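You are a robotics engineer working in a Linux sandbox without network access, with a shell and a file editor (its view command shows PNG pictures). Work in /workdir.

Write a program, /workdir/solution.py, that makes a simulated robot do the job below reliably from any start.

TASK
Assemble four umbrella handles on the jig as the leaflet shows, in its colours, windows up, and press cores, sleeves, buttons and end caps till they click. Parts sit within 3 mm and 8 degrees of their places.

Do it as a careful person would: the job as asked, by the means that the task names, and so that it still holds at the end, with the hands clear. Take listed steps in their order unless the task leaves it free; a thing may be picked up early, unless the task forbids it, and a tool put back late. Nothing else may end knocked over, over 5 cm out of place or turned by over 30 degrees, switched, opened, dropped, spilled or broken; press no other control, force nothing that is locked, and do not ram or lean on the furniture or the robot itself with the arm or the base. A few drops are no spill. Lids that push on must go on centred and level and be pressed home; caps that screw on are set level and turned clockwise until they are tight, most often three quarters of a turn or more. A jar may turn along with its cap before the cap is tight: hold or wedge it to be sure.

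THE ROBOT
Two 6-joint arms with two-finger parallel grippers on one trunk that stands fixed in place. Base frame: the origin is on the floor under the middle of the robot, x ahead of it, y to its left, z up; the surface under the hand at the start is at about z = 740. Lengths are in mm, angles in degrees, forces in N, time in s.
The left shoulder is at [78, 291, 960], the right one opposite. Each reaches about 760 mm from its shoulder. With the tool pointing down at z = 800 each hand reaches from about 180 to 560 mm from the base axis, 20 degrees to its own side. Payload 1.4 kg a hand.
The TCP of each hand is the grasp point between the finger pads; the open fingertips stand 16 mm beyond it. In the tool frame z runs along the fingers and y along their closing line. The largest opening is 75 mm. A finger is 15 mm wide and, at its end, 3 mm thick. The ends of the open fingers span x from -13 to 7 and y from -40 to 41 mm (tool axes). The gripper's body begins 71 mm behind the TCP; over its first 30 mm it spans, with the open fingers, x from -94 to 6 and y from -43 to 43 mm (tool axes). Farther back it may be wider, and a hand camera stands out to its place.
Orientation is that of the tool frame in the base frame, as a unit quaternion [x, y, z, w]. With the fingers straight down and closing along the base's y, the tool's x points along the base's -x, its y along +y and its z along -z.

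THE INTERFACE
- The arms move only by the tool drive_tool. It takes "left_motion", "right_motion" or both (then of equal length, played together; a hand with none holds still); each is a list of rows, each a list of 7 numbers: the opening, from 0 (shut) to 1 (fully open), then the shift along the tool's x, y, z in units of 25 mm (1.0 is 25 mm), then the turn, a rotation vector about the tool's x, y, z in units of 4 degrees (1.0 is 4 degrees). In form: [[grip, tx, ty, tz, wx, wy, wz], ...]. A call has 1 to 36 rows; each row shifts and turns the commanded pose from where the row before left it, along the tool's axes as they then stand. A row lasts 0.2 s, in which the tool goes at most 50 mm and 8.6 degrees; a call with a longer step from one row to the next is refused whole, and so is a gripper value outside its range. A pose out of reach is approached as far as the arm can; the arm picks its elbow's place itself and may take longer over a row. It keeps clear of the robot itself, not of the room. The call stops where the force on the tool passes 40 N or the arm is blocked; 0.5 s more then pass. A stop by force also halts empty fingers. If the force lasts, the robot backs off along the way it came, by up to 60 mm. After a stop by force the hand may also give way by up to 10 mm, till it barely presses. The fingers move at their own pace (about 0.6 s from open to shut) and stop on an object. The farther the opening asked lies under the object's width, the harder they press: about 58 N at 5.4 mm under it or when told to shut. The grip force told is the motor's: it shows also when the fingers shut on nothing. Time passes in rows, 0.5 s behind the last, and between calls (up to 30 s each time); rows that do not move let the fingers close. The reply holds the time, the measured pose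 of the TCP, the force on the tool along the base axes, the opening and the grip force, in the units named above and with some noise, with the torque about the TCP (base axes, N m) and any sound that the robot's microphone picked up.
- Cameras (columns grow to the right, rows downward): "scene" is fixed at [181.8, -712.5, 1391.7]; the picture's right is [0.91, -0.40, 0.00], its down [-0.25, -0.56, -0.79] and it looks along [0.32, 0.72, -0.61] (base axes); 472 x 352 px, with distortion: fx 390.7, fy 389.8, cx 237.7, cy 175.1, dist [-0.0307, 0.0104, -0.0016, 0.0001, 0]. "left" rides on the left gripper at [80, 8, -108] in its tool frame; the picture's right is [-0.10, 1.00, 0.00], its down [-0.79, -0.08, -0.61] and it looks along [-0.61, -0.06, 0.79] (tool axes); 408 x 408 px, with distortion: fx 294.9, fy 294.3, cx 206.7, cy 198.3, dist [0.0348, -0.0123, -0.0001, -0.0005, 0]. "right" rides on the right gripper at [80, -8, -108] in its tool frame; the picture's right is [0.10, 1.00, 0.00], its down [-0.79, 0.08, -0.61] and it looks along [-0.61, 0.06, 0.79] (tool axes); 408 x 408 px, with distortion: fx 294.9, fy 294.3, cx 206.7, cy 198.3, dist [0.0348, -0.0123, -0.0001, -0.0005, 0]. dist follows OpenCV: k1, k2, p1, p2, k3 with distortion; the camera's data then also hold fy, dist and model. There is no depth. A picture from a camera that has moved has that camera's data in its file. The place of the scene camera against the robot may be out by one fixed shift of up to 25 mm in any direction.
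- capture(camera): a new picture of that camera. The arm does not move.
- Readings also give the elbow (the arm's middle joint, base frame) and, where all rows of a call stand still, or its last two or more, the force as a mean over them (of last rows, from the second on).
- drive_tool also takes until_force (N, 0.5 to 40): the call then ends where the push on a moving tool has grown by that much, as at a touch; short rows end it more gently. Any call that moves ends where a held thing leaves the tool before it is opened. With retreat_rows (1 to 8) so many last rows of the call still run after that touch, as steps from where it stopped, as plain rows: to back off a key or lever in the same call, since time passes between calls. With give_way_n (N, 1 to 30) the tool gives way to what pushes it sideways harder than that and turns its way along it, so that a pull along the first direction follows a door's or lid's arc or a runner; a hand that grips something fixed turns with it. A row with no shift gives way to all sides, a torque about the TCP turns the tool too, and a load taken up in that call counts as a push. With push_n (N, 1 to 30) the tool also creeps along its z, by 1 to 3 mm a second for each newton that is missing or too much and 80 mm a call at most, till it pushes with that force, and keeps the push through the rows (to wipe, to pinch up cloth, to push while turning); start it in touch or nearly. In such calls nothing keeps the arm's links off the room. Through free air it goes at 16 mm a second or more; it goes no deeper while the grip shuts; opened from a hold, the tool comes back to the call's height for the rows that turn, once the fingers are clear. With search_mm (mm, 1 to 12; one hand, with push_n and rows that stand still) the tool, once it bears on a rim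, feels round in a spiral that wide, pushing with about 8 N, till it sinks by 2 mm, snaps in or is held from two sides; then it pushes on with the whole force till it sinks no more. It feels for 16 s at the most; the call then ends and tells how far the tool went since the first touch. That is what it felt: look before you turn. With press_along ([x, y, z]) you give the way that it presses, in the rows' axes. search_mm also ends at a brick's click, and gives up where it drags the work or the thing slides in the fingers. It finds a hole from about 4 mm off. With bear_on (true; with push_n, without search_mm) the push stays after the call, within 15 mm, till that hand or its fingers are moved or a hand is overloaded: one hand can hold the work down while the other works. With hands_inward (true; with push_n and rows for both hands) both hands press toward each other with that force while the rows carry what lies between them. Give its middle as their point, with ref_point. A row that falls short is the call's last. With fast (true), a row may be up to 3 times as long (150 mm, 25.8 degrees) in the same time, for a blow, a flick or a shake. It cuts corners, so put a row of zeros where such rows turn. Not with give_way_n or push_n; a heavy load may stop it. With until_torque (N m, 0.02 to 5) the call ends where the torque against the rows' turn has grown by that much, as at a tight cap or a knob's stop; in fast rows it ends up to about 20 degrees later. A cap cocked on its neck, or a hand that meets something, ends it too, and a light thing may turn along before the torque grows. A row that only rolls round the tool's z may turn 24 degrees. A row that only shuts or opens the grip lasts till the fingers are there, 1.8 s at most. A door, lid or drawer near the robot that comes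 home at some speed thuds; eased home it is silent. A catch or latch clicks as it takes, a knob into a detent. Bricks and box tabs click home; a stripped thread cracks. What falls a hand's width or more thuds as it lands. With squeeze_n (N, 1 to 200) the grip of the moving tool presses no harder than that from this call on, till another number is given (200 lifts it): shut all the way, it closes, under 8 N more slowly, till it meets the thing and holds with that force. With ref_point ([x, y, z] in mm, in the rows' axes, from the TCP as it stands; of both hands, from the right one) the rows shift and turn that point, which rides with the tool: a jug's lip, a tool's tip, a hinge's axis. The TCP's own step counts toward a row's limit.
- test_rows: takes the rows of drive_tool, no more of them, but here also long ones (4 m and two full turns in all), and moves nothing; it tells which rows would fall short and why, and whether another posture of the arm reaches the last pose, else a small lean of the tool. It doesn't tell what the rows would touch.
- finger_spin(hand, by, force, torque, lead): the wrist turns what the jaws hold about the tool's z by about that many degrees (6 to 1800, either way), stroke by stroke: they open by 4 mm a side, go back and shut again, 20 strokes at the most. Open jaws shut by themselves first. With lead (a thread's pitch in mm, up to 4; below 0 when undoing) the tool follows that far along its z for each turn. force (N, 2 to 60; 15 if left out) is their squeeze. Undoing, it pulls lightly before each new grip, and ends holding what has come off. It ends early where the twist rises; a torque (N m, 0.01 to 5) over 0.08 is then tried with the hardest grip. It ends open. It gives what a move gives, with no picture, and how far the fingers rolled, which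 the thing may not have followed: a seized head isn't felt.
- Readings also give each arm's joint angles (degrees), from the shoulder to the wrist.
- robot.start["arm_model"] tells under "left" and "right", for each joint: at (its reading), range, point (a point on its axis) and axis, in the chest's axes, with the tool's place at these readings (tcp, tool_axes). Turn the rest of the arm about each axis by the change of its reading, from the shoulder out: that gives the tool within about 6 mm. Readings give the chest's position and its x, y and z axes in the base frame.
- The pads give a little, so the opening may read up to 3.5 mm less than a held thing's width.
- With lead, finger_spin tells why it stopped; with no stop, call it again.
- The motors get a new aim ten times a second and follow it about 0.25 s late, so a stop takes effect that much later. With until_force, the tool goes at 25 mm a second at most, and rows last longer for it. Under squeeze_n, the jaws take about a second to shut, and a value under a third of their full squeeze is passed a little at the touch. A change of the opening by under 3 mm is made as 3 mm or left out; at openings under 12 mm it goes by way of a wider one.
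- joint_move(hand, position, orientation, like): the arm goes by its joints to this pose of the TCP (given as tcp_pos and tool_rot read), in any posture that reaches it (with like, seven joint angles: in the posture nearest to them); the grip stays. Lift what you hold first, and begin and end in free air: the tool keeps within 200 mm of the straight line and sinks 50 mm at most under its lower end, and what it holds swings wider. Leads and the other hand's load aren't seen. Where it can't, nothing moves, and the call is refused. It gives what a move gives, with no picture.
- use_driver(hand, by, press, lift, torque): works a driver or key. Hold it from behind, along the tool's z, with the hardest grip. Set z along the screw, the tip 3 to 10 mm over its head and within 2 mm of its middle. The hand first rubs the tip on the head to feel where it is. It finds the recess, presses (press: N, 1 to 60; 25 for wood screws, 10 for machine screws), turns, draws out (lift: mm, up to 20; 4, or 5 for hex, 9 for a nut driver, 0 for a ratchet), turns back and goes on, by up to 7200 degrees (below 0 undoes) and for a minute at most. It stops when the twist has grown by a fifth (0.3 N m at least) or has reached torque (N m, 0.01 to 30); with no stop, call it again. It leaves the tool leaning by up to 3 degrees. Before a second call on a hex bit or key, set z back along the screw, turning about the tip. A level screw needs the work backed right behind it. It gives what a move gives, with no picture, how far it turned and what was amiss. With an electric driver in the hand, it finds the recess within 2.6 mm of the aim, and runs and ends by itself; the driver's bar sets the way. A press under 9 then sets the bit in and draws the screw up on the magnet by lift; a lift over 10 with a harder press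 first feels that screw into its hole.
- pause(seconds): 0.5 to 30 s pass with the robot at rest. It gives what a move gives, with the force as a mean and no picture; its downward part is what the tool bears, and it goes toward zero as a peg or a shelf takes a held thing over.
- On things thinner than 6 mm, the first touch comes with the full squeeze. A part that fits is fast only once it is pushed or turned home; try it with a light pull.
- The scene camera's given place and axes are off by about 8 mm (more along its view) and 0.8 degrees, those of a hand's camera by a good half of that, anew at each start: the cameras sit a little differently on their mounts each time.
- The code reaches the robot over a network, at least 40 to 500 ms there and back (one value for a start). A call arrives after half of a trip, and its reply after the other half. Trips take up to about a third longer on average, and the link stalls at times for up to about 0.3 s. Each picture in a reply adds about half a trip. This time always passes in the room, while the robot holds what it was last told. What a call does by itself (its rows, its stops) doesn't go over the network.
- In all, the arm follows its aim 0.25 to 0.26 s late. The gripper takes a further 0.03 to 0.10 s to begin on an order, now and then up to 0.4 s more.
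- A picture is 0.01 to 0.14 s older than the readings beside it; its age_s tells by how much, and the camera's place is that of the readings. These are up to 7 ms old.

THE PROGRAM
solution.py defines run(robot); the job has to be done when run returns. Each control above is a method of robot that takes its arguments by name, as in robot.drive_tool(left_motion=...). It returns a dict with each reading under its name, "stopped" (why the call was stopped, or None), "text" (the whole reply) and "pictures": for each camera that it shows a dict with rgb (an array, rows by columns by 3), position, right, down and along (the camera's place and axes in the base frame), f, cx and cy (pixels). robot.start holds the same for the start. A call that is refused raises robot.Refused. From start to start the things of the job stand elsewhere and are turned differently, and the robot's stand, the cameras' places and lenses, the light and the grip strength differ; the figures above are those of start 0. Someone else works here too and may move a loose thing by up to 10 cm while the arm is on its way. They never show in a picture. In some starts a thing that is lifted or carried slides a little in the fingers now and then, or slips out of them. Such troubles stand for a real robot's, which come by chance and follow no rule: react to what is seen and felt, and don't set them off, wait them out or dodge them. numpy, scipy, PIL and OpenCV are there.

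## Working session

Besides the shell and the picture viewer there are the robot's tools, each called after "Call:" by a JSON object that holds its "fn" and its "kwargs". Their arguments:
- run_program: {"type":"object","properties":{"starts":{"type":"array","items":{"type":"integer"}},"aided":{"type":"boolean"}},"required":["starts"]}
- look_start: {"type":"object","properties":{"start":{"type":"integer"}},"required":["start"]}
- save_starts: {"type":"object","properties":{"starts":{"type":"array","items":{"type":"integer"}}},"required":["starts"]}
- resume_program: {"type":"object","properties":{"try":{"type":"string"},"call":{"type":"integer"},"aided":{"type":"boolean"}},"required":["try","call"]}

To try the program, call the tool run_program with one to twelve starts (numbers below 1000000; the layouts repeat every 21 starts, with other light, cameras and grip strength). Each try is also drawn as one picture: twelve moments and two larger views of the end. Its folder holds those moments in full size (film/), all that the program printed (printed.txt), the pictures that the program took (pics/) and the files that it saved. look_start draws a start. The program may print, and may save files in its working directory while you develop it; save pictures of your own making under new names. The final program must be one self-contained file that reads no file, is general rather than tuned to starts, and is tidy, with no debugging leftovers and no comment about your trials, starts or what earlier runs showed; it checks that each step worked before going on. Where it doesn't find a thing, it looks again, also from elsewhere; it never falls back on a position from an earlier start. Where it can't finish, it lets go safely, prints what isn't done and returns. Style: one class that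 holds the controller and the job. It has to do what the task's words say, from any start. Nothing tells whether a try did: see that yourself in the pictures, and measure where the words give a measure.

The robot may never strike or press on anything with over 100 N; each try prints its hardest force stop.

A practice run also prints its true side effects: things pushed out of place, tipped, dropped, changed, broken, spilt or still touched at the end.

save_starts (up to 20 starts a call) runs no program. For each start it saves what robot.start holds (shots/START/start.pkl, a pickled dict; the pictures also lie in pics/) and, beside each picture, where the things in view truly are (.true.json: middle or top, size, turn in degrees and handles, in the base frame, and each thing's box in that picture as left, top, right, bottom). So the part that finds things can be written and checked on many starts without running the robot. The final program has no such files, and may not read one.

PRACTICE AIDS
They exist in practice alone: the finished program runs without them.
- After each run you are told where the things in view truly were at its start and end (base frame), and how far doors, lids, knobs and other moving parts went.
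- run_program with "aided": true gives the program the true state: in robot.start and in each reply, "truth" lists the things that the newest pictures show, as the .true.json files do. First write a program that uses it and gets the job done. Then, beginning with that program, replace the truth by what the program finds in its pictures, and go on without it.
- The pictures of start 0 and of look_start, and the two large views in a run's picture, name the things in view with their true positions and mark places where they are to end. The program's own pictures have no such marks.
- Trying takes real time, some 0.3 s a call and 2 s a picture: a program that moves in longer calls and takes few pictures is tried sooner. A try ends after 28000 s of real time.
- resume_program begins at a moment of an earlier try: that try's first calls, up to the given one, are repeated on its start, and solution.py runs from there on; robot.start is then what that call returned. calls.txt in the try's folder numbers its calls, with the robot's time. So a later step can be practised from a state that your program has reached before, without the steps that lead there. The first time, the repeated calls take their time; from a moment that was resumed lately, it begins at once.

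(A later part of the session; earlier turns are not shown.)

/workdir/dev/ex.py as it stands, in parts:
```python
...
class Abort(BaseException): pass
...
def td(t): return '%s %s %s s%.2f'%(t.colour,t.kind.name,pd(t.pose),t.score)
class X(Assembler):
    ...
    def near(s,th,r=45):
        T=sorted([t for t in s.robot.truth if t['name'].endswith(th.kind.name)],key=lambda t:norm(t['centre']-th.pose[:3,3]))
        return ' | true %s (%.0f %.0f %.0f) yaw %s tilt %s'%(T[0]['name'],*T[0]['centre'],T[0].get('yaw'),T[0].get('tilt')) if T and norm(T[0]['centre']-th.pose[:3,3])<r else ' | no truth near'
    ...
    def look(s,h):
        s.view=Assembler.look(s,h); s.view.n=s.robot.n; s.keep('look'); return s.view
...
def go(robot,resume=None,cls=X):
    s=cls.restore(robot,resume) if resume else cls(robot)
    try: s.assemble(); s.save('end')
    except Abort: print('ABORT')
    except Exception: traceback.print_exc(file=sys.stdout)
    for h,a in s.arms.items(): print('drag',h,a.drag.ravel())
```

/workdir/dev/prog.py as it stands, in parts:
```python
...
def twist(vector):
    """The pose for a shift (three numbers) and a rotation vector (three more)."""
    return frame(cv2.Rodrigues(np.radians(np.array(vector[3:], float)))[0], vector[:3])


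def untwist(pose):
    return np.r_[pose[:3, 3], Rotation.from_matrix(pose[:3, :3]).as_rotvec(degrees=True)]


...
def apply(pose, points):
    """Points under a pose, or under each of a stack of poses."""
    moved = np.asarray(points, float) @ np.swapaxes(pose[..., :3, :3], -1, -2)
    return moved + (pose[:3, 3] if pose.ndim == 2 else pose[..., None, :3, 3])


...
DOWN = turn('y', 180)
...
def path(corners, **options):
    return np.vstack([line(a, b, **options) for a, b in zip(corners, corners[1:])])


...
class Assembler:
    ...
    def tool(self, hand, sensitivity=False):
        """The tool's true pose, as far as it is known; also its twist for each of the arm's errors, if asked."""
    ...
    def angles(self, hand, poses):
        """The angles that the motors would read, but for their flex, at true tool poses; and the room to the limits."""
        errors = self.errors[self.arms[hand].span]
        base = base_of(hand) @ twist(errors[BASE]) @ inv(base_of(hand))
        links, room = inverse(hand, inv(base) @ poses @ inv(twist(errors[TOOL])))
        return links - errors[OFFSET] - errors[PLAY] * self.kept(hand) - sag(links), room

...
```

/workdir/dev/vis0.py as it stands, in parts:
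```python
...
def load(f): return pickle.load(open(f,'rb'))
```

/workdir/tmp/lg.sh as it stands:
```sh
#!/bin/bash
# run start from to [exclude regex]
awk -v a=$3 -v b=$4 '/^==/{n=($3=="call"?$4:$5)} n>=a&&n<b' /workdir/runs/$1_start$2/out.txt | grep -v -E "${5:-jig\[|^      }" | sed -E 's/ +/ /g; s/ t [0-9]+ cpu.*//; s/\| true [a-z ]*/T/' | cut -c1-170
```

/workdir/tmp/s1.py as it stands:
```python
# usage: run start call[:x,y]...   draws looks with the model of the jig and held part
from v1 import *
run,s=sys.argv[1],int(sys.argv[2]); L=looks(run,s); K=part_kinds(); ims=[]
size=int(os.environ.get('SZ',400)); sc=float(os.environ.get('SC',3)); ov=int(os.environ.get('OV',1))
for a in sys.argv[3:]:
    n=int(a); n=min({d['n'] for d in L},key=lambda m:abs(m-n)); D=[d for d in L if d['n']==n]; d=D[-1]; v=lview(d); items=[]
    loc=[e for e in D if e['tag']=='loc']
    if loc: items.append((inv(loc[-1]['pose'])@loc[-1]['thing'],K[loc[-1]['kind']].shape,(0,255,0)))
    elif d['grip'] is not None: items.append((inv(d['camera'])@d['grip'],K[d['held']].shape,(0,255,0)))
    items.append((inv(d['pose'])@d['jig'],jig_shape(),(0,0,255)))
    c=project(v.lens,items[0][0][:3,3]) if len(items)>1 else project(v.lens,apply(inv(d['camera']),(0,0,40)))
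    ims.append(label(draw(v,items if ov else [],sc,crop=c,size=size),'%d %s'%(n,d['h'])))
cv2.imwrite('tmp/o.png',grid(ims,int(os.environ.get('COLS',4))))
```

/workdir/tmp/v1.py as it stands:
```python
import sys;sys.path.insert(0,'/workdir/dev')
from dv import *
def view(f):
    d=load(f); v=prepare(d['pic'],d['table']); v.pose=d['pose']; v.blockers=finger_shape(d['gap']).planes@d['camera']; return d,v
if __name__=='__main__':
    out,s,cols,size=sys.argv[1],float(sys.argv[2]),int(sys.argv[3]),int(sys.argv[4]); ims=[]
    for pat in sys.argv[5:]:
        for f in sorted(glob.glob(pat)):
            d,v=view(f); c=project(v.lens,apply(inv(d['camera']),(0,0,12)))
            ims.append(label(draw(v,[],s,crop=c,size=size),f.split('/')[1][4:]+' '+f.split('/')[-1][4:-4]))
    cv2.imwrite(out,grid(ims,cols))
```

```bash
cd /workdir && bash tmp/lg.sh 035 73 556 2000 "jig\[|^      |settle" | head -24 | cut -c1-150; cat > solution.py <<'E'
import sys;sys.path.insert(0,'/workdir/dev')
from ex import *
class Y(X):
    on=False; k=0
    def find_all(s):
        s.fixtures=load('/workdir/tmp/fix73.pkl'); s.failures=[]; return True
    def move(s,h,poses,pace=1.,**o):
        if not(s.on and pace<.25): return X.move(s,h,poses,pace,**o)
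        for p in poses:
            a=s.tool(h); n=int(norm((p-a)[:3,3])/7)+1 if pace<.15 else 1
            for i in range(n):
                q=a@twist(untwist(inv(a)@p)*(i+1)/n); X.move(s,h,[q],pace,**o); s.look(h)
                print('   mv',h,apply(q,(0,0,16)),apply(s.tool(h),(0,0,16)),np.round(untwist(q@DOWN)[3:]),'room %.1f'%s.angles(h,q)[1],s.near(s.th))
    def drag_out(s,th):
        print('  DRAG',s.robot.n,td(th)); s.on=True; s.th=th; X.drag_out(s,th); s.on=False; s.k+=1
        if s.k==2: raise Abort()
def run(robot): go(robot,'/workdir/runs/032_start73/state_0440.pkl',Y)
E
```

```text
== clear call 556
 inspect[556+4] beige catch (570 -29 747) yaw 102 tilt 75 s0.00 -> (554 -34 746) yaw 91 tilt 78 s0.65 T(556 -33 746) yaw 97.0 tilt 77
 stage? beige catch (554 -34 746) yaw 91 tilt 78 s0.65 direct None
 pick[560] right cost 24.4 w 25.6 open 39.6 [-16.1 -5.1 0.5 57.8 -80.4 -81.3] tool [ 11. -17. 4.]
 locate[562] catch hidden [-0. 0. -0. -0. 0. 0.] T(556 -33 746) yaw 97.0 tilt 77
 locate[564] catch hidden [-0. 0. -0. -0. 0. 0.] T(556 -33 746) yaw 97.0 tilt 77
 locate[566] catch hidden [-0. 0. -0. -0. 0. 0.] T(556 -33 746) yaw 97.0 tilt 77
 grip[572] gap 24.1 Q 0.42 [ 1.07 1.04 -0.35 0.24 -0.47 -0.13] 
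 STAGED beige catch (335 -427 747) yaw 5 tilt 77 s0.65 call 579
== catch 2 call 579
 inspect[579+4] beige catch (272 -112 753) yaw -22 tilt 0 s0.96 -> (273 -112 753) yaw -23 tilt 1 s0.92 T(274 -112 753) yaw -23.0 tilt 0
 stage? beige catch (273 -112 753) yaw -23 tilt 1 s0.92 direct None
 pick[583] left cost 0.0 w 17.2 open 31.2 [ 0. 3.6 19.3 -18.8 -18.8 -88.6] tool [ -24. -16. -111.]
 locate[586] catch True [-1.4 -0.37 1.17 0.13 0.85 -0.8 ] T(274 -112 753) yaw -23.0 tilt 0
 locate[588] catch True [ 1.22 1.24 0.32 0.29 0.1 -0.25] T(274 -112 753) yaw -23.0 tilt 0
 locate[590] catch True [ 0.02 -0.1 -0.82 1.01 -0.04 -0.11] T(274 -112 753) yaw -23.0 tilt 0
 grip[595] gap 16.0 Q 0.60 [-0.05 -0.09 0. 0.7 0.29 -0.01] 
 STAGED beige catch (549 305 753) yaw 30 tilt 0 s0.92 call 601
== catch 2 call 601
 inspect[601+4] beige catch (549 305 753) yaw 30 tilt 0 s0.92 -> (549 305 753) yaw 31 tilt 0 s0.88 T(548 306 753) yaw 31.0 tilt 0
 pick[605] left cost 0.0 w 22.5 open 36.5 [ -1.3 0. 16. 0. -15. 0. ] tool [ 4. -15. 31.]
 locate[607] catch True [-0.02 -0.37 -0.23 0.17 -0.12 -0.8 ] T(548 306 753) yaw 31.0 tilt 0
 locate[609] catch True [-0.06 -0.36 -0.5 0.38 -0.28 -0.37] T(548 306 753) yaw 31.0 tilt 0
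 locate[611] catch True [ 0.3 0.05 0.3 -0.15 -0.24 0.53] T(548 306 753) yaw 31.0 tilt 0
```

Call:
{"fn": "resume_program", "kwargs": {"try": "032_start73", "call": 440, "aided": true}}

```text
start 73: the program ran to its end; ended at 931 s after 50 calls; force stops 0; side effects: none; picture: runs/036_start73/film.png
truly, at the start (base frame, mm): beige catch middle [274.0, -112.0, 753.0], turned -23.0 degrees; beige catch middle [359.0, 10.0, 753.0], turned -170.0 degrees; beige catch middle [269.0, -12.0, 753.0], turned -131.0 degrees; sprung core middle [359.0, -147.0, 767.0], turned -180.0 degrees; sprung core middle [359.0, -209.0, 767.0], turned 180.0 degrees; sprung core middle [359.0, -271.0, 767.0], turned -180.0 degrees; sprung core middle [359.0, -333.0, 767.0], turned -180.0 degrees; black grip sleeve middle [307.0, 282.0, 770.0], turned 179.0 degrees; blue grip sleeve middle [309.0, 406.0, 770.0], turned 179.0 degrees; pink grip sleeve middle [308.0, 344.0, 770.0], turned 179.0 degrees; teal grip sleeve middle [307.0, 220.0, 770.0], turned 179.0 degrees; red button middle [450.0, -393.0, 744.0], turned 118.0 degrees; white button middle [409.0, -175.0, 744.0], turned 31.0 degrees; black button middle [556.0, -207.0, 744.0], turned 166.0 degrees; yellow button middle [306.0, -226.0, 744.0], turned -19.0 degrees; end cap middle [492.0, 382.0, 770.0], turned -176.0 degrees
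truly, at the end (base frame, mm): beige catch middle [274.0, -112.0, 753.0], turned -23.0 degrees; beige catch middle [494.0, 111.0, 786.0], turned -180.0 degrees; beige catch middle [555.0, -16.0, 746.0], turned 95.0 degrees; sprung core middle [483.0, -50.0, 782.0], turned -90.0 degrees; sprung core middle [483.0, 30.0, 782.0], turned 90.0 degrees; sprung core middle [483.0, 110.0, 782.0], turned -90.0 degrees; black grip sleeve middle [307.0, 282.0, 770.0], turned 179.0 degrees; blue grip sleeve middle [309.0, 406.0, 770.0], turned 179.0 degrees; pink grip sleeve middle [308.0, 344.0, 770.0], turned 179.0 degrees; teal grip sleeve middle [307.0, 220.0, 770.0], turned 179.0 degrees; red button middle [450.0, -393.0, 744.0], turned 118.0 degrees; white button middle [409.0, -175.0, 744.0], turned 31.0 degrees; black button middle [556.0, -207.0, 744.0], turned 166.0 degrees; yellow button middle [306.0, -226.0, 744.0], turned -19.0 degrees; end cap middle [492.0, 382.0, 770.0], turned -176.0 degrees; end cap middle [552.0, 490.0, 770.0], turned -176.0 degrees
```

```bash
cd /workdir && bash tmp/lg.sh 036 73 0 2000 "^      " | head -50; SC=2.5 SZ=400 OV=0 COLS=4 python tmp/s1.py 036 73 442 444 448 450 455 459 461 465
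```

```text
== clear call 440
 jig[442] True Q 0.72 [ 0.93 -1.18 1.42 -0.23 -0.2 -0.09]
 jig[444] True Q 0.65 [ 0.1 -0.17 -0.19 -0.17 0.15 0.14]
 inspect[440+4] beige catch (553 -6 753) yaw 164 tilt 2 s0.53 -> (552 -18 746) yaw 100 tilt 74 s0.74 T(554 -17 746) yaw 92.0 tilt 77
 stage? beige catch (552 -18 746) yaw 100 tilt 74 s0.74 direct None
 DRAG 444 beige catch (552 -18 746) yaw 100 tilt 74 s0.74
 jig[447] True Q 0.79 [-0.23 -0.34 1.63 0.15 -0.09 0.18]
 mv right [565.57 -22.04 759.92] [563.22 -21.8 760.53] [ 38. -16. 16.] room 10.3 T(554 -17 746) yaw 92.0 tilt 77
 settle 0.49 in 1 
 mv right [564.34 -20.2 755.19] [563.68 -21.64 755.01] [ 37. -15. 15.] room 10.4 T(554 -17 746) yaw 92.0 tilt 77
 mv right [562.35 -18.57 750.47] [560.25 -20.9 749.02] [ 37. -15. 15.] room 9.9 T(554 -17 746) yaw 96.0 tilt 77
 mv right [560.35 -16.95 745.74] [563.2 -18.87 748.51] [ 37. -14. 15.] room 9.3 T(557 -16 749) yaw 161.0 tilt 82
 mv right [570.14 -18.23 747.84] [571.17 -18.78 750.85] [ 37. -18. 16.] room 13.0 T(556 -16 746) yaw 94.0 tilt 77
 mv right [577.06 -17.59 747.21] [576.95 -19.09 748.07] [ 36. -21. 17.] room 15.8 T(555 -16 746) yaw 94.0 tilt 77
 mv right [583.98 -16.95 746.61] [584.78 -18.23 749.1 ] [ 36. -24. 19.] room 18.3 T(555 -16 746) yaw 94.0 tilt 77
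 STAGED beige catch (570 -18 746) yaw 100 tilt 74 s0.00 call 463
== clear call 463
 jig[465] True Q 0.78 [-0.71 1. 1.01 0.18 0.16 -0.06]
 jig[467] True Q 0.70 [ 0.53 0.73 0.13 -0.03 -0.18 0.12]
 jig[469] True Q 0.77 [ 0.46 0.12 0.47 0.1 -0.01 -0.05]
 jig[471] True Q 0.71 [-0.59 0.55 -0.19 -0.09 -0.03 0.2 ]
 inspect[463+8] beige catch (570 -18 746) yaw 100 tilt 74 s0.00 -> (553 -18 746) yaw 95 tilt 77 s0.63 T(555 -16 746) yaw 94.0 tilt 77
 stage? beige catch (553 -18 746) yaw 95 tilt 77 s0.63 direct None
 DRAG 471 beige catch (553 -18 746) yaw 95 tilt 77 s0.63
 jig[473] True Q 0.78 [-1.19 0.68 0.56 0.15 0.18 0.11]
 mv right [565.54 -20.9 758.89] [563.86 -22.58 759.04] [ 29. -17. 14.] room 9.6 T(555 -16 746) yaw 94.0 tilt 77
 settle 0.67 in 2 
 mv right [564.3 -20.32 754.4 ] [564.55 -21.58 753.89] [ 28. -16. 14.] room 9.3 T(555 -16 746) yaw 94.0 tilt 77
 mv right [562.93 -18.8 749.57] [564.04 -19.95 750.49] [ 28. -16. 14.] room 8.4 T(555 -16 746) yaw 94.0 tilt 77
 mv right [561.56 -17.27 744.73] [563. -19.08 749.02] [ 28. -15. 14.] room 7.5 T(556 -16 747) yaw 113.0 tilt 76
 mv right [570.41 -18.48 747.84] [571.06 -18. 749.62] [ 28. -19. 15.] room 12.5 T(555 -16 746) yaw 95.0 tilt 77
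 mv right [577.8 -17.88 746.7 ] [577.86 -18.74 747.02] [ 28. -22. 16.] room 15.7 T(555 -16 746) yaw 95.0 tilt 77
 mv right [585.18 -17.27 745.6 ] [585.11 -16.83 746.97] [ 27. -25. 16.] room 18.5 T(555 -16 746) yaw 95.0 tilt 77
ABORT
drag left [ 0. 0.01 -0.01 0.01 -0. -0.02 -0.02 0.01 -0.01 -0.07 -0.05 0.03]
drag right [ 0.05 0.16 -0.09 -0.09 -0.07 -0.1 0.01 0.02 0.2 0.15 -0. -0.07]
```

```bash
cd /workdir && ls src runs | head -60 && wc -l src/*.py && cp -r src src_ctx13 && cat solution.py && grep -n "def drag_out" -A48 src/h_handle.py
```

```text
runs:
002_start1
003_start0
004_start0
005_start0
006_start0
007_start0
008_start0
008_start21
008_start42
010_start0
011_start12
011_start15
011_start17
011_start19
011_start2
011_start4
011_start7
011_start9
012_start0
012_start12
012_start4
013_start0
013_start4
014_start0
015_start0
015_start12
015_start4
016_start0
016_start12
016_start3
016_start6
017_start6
018_start6
019_start3
019_start6
020_start0
020_start1
020_start10
020_start11
020_start13
020_start14
020_start3
020_start5
020_start6
020_start8
021_start10
021_start13
021_start16
021_start18
021_start2
021_start4
021_start5
021_start6
022_start0
022_start13
022_start14
022_start2
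022_start3
022_start5
   120 src/a_geom.py
   405 src/b_vision.py
   246 src/c_models.py
   337 src/d_job.py
   172 src/e_move.py
   247 src/f_find.py
   162 src/g_plan.py
   400 src/h_handle.py
   125 src/i_job.py
  2214 total
import sys;sys.path.insert(0,'/workdir/dev')
from ex import *
class Y(X):
    on=False; k=0
    def find_all(s):
        s.fixtures=load('/workdir/tmp/fix73.pkl'); s.failures=[]; return True
    def move(s,h,poses,pace=1.,**o):
        if not(s.on and pace<.25): return X.move(s,h,poses,pace,**o)
        for p in poses:
            a=s.tool(h); n=int(norm((p-a)[:3,3])/7)+1 if pace<.15 else 1
            for i in range(n):
                q=a@twist(untwist(inv(a)@p)*(i+1)/n); X.move(s,h,[q],pace,**o); s.look(h)
                print('   mv',h,apply(q,(0,0,16)),apply(s.tool(h),(0,0,16)),np.round(untwist(q@DOWN)[3:]),'room %.1f'%s.angles(h,q)[1],s.near(s.th))
    def drag_out(s,th):
        print('  DRAG',s.robot.n,td(th)); s.on=True; s.th=th; X.drag_out(s,th); s.on=False; s.k+=1
        if s.k==2: raise Abort()
def run(robot): go(robot,'/workdir/runs/032_start73/state_0440.pkl',Y)
161:    def drag_out(self, thing):
162-        """Sets the shut fingertips on a small part that lies too close behind the jig's wall, and drags it away from there."""
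163-        place, scene = thing.pose[:3, 3] + (3, 0, thing.pose[2, 3] - underside(thing) - 5), self.surroundings(thing)
164-        poses = np.array([tips_on(lean, place) for lean in LEANS])
165-        costs = np.array([self.awkwardness(hand, poses) + self.crowding(hand, poses, 0, scene) for hand in HANDS])
166-        if np.isinf(costs.min()):
167-            raise RuntimeError('no hand can get at the ' + thing.kind.name)
168-        hand, pose = HANDS[costs.min(1).argmin()], poses[costs.min(0).argmin()]
169-        self.make_room(hand)
170-        self.arms[hand].opening = 0.
171-        above, near = self.raised(hand, pose, 55, 10)
172-        self.travel(hand, above)
173-        self.glance(hand)
174-        self.move(hand, [near], .2)
175-        self.settle(hand, near, (1.5, 1.5, 1.5, 3, 3, 3), tries=3)
176-        self.move(hand, [shift(z=-4) @ pose, tips_on(turn('y', -10) @ pose, place + (24, 0, -4))], FEELING)
177-        thing.pose, thing.score = shift(18) @ thing.pose, 0.
178-        self.move(hand, self.raised(hand, self.tool(hand), 20, 55), .3)
179-
180-    # ------------------------------------------------------------------------------ fitting
181-
182-    def sight(self, hand):
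183-        """Measures the held part and the jig in one picture."""
184-        view = self.look(hand)
185-        self.check_grip(view)
186-        self.sight_jig(view, self.blockers(view))
187-        if abs(self.arms[hand].grip[1, 2]) > .62:
188-            raise RuntimeError('the %s has rolled in the fingers' % self.arms[hand].held.kind.name)
189-
190-    def offset(self, hand, slot):
191-        """How far the held part's nose is before its place at the seat, and how far to each side."""
192-        arm = self.arms[hand]
193-        kind = arm.held.kind
194-        nose = apply(inv(self.seat(kind, slot)) @ self.tool(hand) @ arm.grip, kind.way * kind.nose) - kind.way * kind.nose
195-        return -nose @ kind.way, nose[kind.way == 0]
196-
197-    def aim(self, hand, slot, back, aside=(0, 0)):
198-        """The tool's pose that has the held part so far before its seat."""
199-        arm, place = self.arms[hand], np.zeros(3)
200-        place[arm.held.kind.way == 0] = aside
201-        return self.seat(arm.held.kind, slot, back) @ shift(*place) @ inv(arm.grip)
202-
203-    def axes(self, kind):
204-        """The way a kind of part goes in, and the two directions across it."""
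205-        return np.array([kind.way, *np.eye(3)[kind.way == 0]]) @ self.jig[:3, :3].T
206-
207-    def slide(self, hand, slot, goal):
208-        """Moves the tool slowly toward a pose; gives how far before its seat the held part then is."""
209-        self.move(hand, [goal], FEELING)
```

```bash
cd /workdir && cat src/i_job.py && cat build.py
```

```text
    # ------------------------------------------------------------------------------ the job

    def shift_aside(self, thing, slot, direct=None):
        """Puts a thing upright on the bare table, unless taking it straight to the jig is easier; tells whether it did."""
        plan, targets, extra = self.plan_stopover(thing, slot)
        if direct and (plan is None or direct.cost < plan.cost + 4 + 5 * thing.moves):
            return False
        x, y, _ = apply(inv(self.jig), thing.pose[:3, 3])
        if 17 < x < 60 and abs(y) < 175 and not thing.kind.round and (plan is None or plan.cost > 26):
            self.drag_out(thing)
        elif plan is None:
            raise RuntimeError('no hand can take the ' + thing.kind.name)
        else:
            self.pick(thing, plan, False)
            self.put_down(plan.hand, targets, extra)
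            thing.moves += 1
        return True

    def recover(self):
        """Puts down what a hand holds, and lifts both hands clear."""
        for hand, arm in self.arms.items():
            if arm.held:
                thing, slot = arm.held, min(range(4), key=lambda slot: norm(self.offset(hand, slot)[1]))
                left, aside = self.offset(hand, slot)
                at_seat = -10 < left < thing.kind.clear and norm(aside) < 35
                if self.set_fingers(hand, 0) < 4:
                    pose, arm.held = self.tool(hand) @ arm.grip, None
                    thing.pose = pose if at_seat else fallen(pose)
                    if not thing.kind.round and norm(aside) < 35:
                        thing.pose = frame(pose[:3, :3], self.seat(thing.kind, slot)[:3, 3])
                else:
                    with suppress(RuntimeError):
                        self.move(hand, [shift(*self.axes(thing.kind)[0] * at_seat * (left - thing.kind.clear)) @ self.tool(hand)], .2)
                    self.put_down(hand, *self.stopovers(thing, slot)[0])
            self.lift_clear(hand)

    def persist(self, step, tries):
        """Repeats a step till it reports that it is done, recovering after each trouble; tells whether it got done."""
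        for _ in range(tries):
            try:
                if step():
                    return True
            except (RuntimeError, self.robot.Refused) as trouble:
                print('Trying again:', trouble)
                for _ in range(3):
                    with suppress(RuntimeError, self.robot.Refused):
                        self.recover()
                        break
                else:
                    raise
        return False

    def complete(self):
        """Whether every part is on the jig or known to lie somewhere."""
        return not any(self.wanted(kind, colour) for kind in self.kinds.values() for colour in kind.colours)

    def find_all(self):
        self.survey()
        for thing in self.loose():
            if thing.score < .6:
                self.inspect(thing)
        return self.complete()

    def clear_jig(self):
        """Moves away the catches and buttons that the handles would cover or screen."""
        for thing in self.loose('catch') + self.loose('button'):
            if self.in_the_way(thing.pose[:3, 3]):
                if not self.inspect(thing):
                    self.find_all()
                    return False
                if self.in_the_way(thing.pose[:3, 3]):
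                    nearest = np.argmin(np.abs(PEGS - apply(inv(self.jig), thing.pose[:3, 3])[1]))
                    self.shift_aside(thing, nearest if thing.kind.name == 'catch' else BUTTONS.index(thing.colour))
        return not any(self.in_the_way(thing.pose[:3, 3]) for thing in self.loose('catch') + self.loose('button'))

    def fitted(self, kind, slot):
        return any(thing.kind is kind and thing.slot == slot for thing in self.things)

    def fit_part(self, kind, slot):
        """One go at getting a part onto the jig; tells whether it is there."""
        if self.fitted(kind, slot):
            return True
        target = self.seat(kind, slot, kind.short)[None]
        for thing in self.loose(kind.name, kind.colours[slot]):
            if not kind.round and norm((thing.pose - target[0])[:3, 3]) < 30:
                self.revisit(thing, slot)
                return self.fitted(kind, slot)
        if not self.loose(kind.name, kind.colours[slot]):
            self.survey()

        def effort(thing):
            plan = self.plan(thing, kind.fitting, target)
            return plan.cost if plan else 50 + norm((thing.pose - target[0])[:3, 3])

        things = self.loose(kind.name, kind.colours[slot])
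        thing = min(things, key=effort, default=None)
        if thing and self.inspect(thing):
            plan = self.plan(thing, kind.fitting, target)
            if plan and plan.cost < 4 or not self.shift_aside(thing, slot, plan):
                self.pick(thing, plan, True)
                self.mount(plan.hand, slot)
        return self.fitted(kind, slot)

    def assemble(self):
        """Does each step of the leaflet for all four handles before the next, and says what is left undone."""
        slots = list(range(4))
        try:
            self.persist(self.find_all, 5)
            for kind in self.kinds.values():
                if kind.name in ('core', 'sleeve'):
                    self.persist(self.clear_jig, 12)
                for slot in slots[:]:
                    if not self.persist(partial(self.fit_part, kind, slot), 24):
                        slots.remove(slot)
            for hand in HANDS:
                self.persist(lambda: self.park(hand) or True, 2)
        except (RuntimeError, self.robot.Refused) as trouble:
            print('Stopped:', trouble)
        missing = ['%s of handle %d' % (kind.name, slot + 1) for kind in self.kinds.values() for slot in range(4) if not self.fitted(kind, slot)]
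        print('Not done: ' + ', '.join(missing) if missing else 'All four handles are assembled.')


def run(robot):
    Assembler(robot).assemble()
import glob,sys
src=''.join(open(f).read() for f in sorted(glob.glob('/workdir/src/[a-z]_*.py')))
open('/workdir/dev/prog.py','w').write(src.rstrip()+'\n')
if 'final' in sys.argv: open('/workdir/solution.py','w').write(src.rstrip()+'\n')
```

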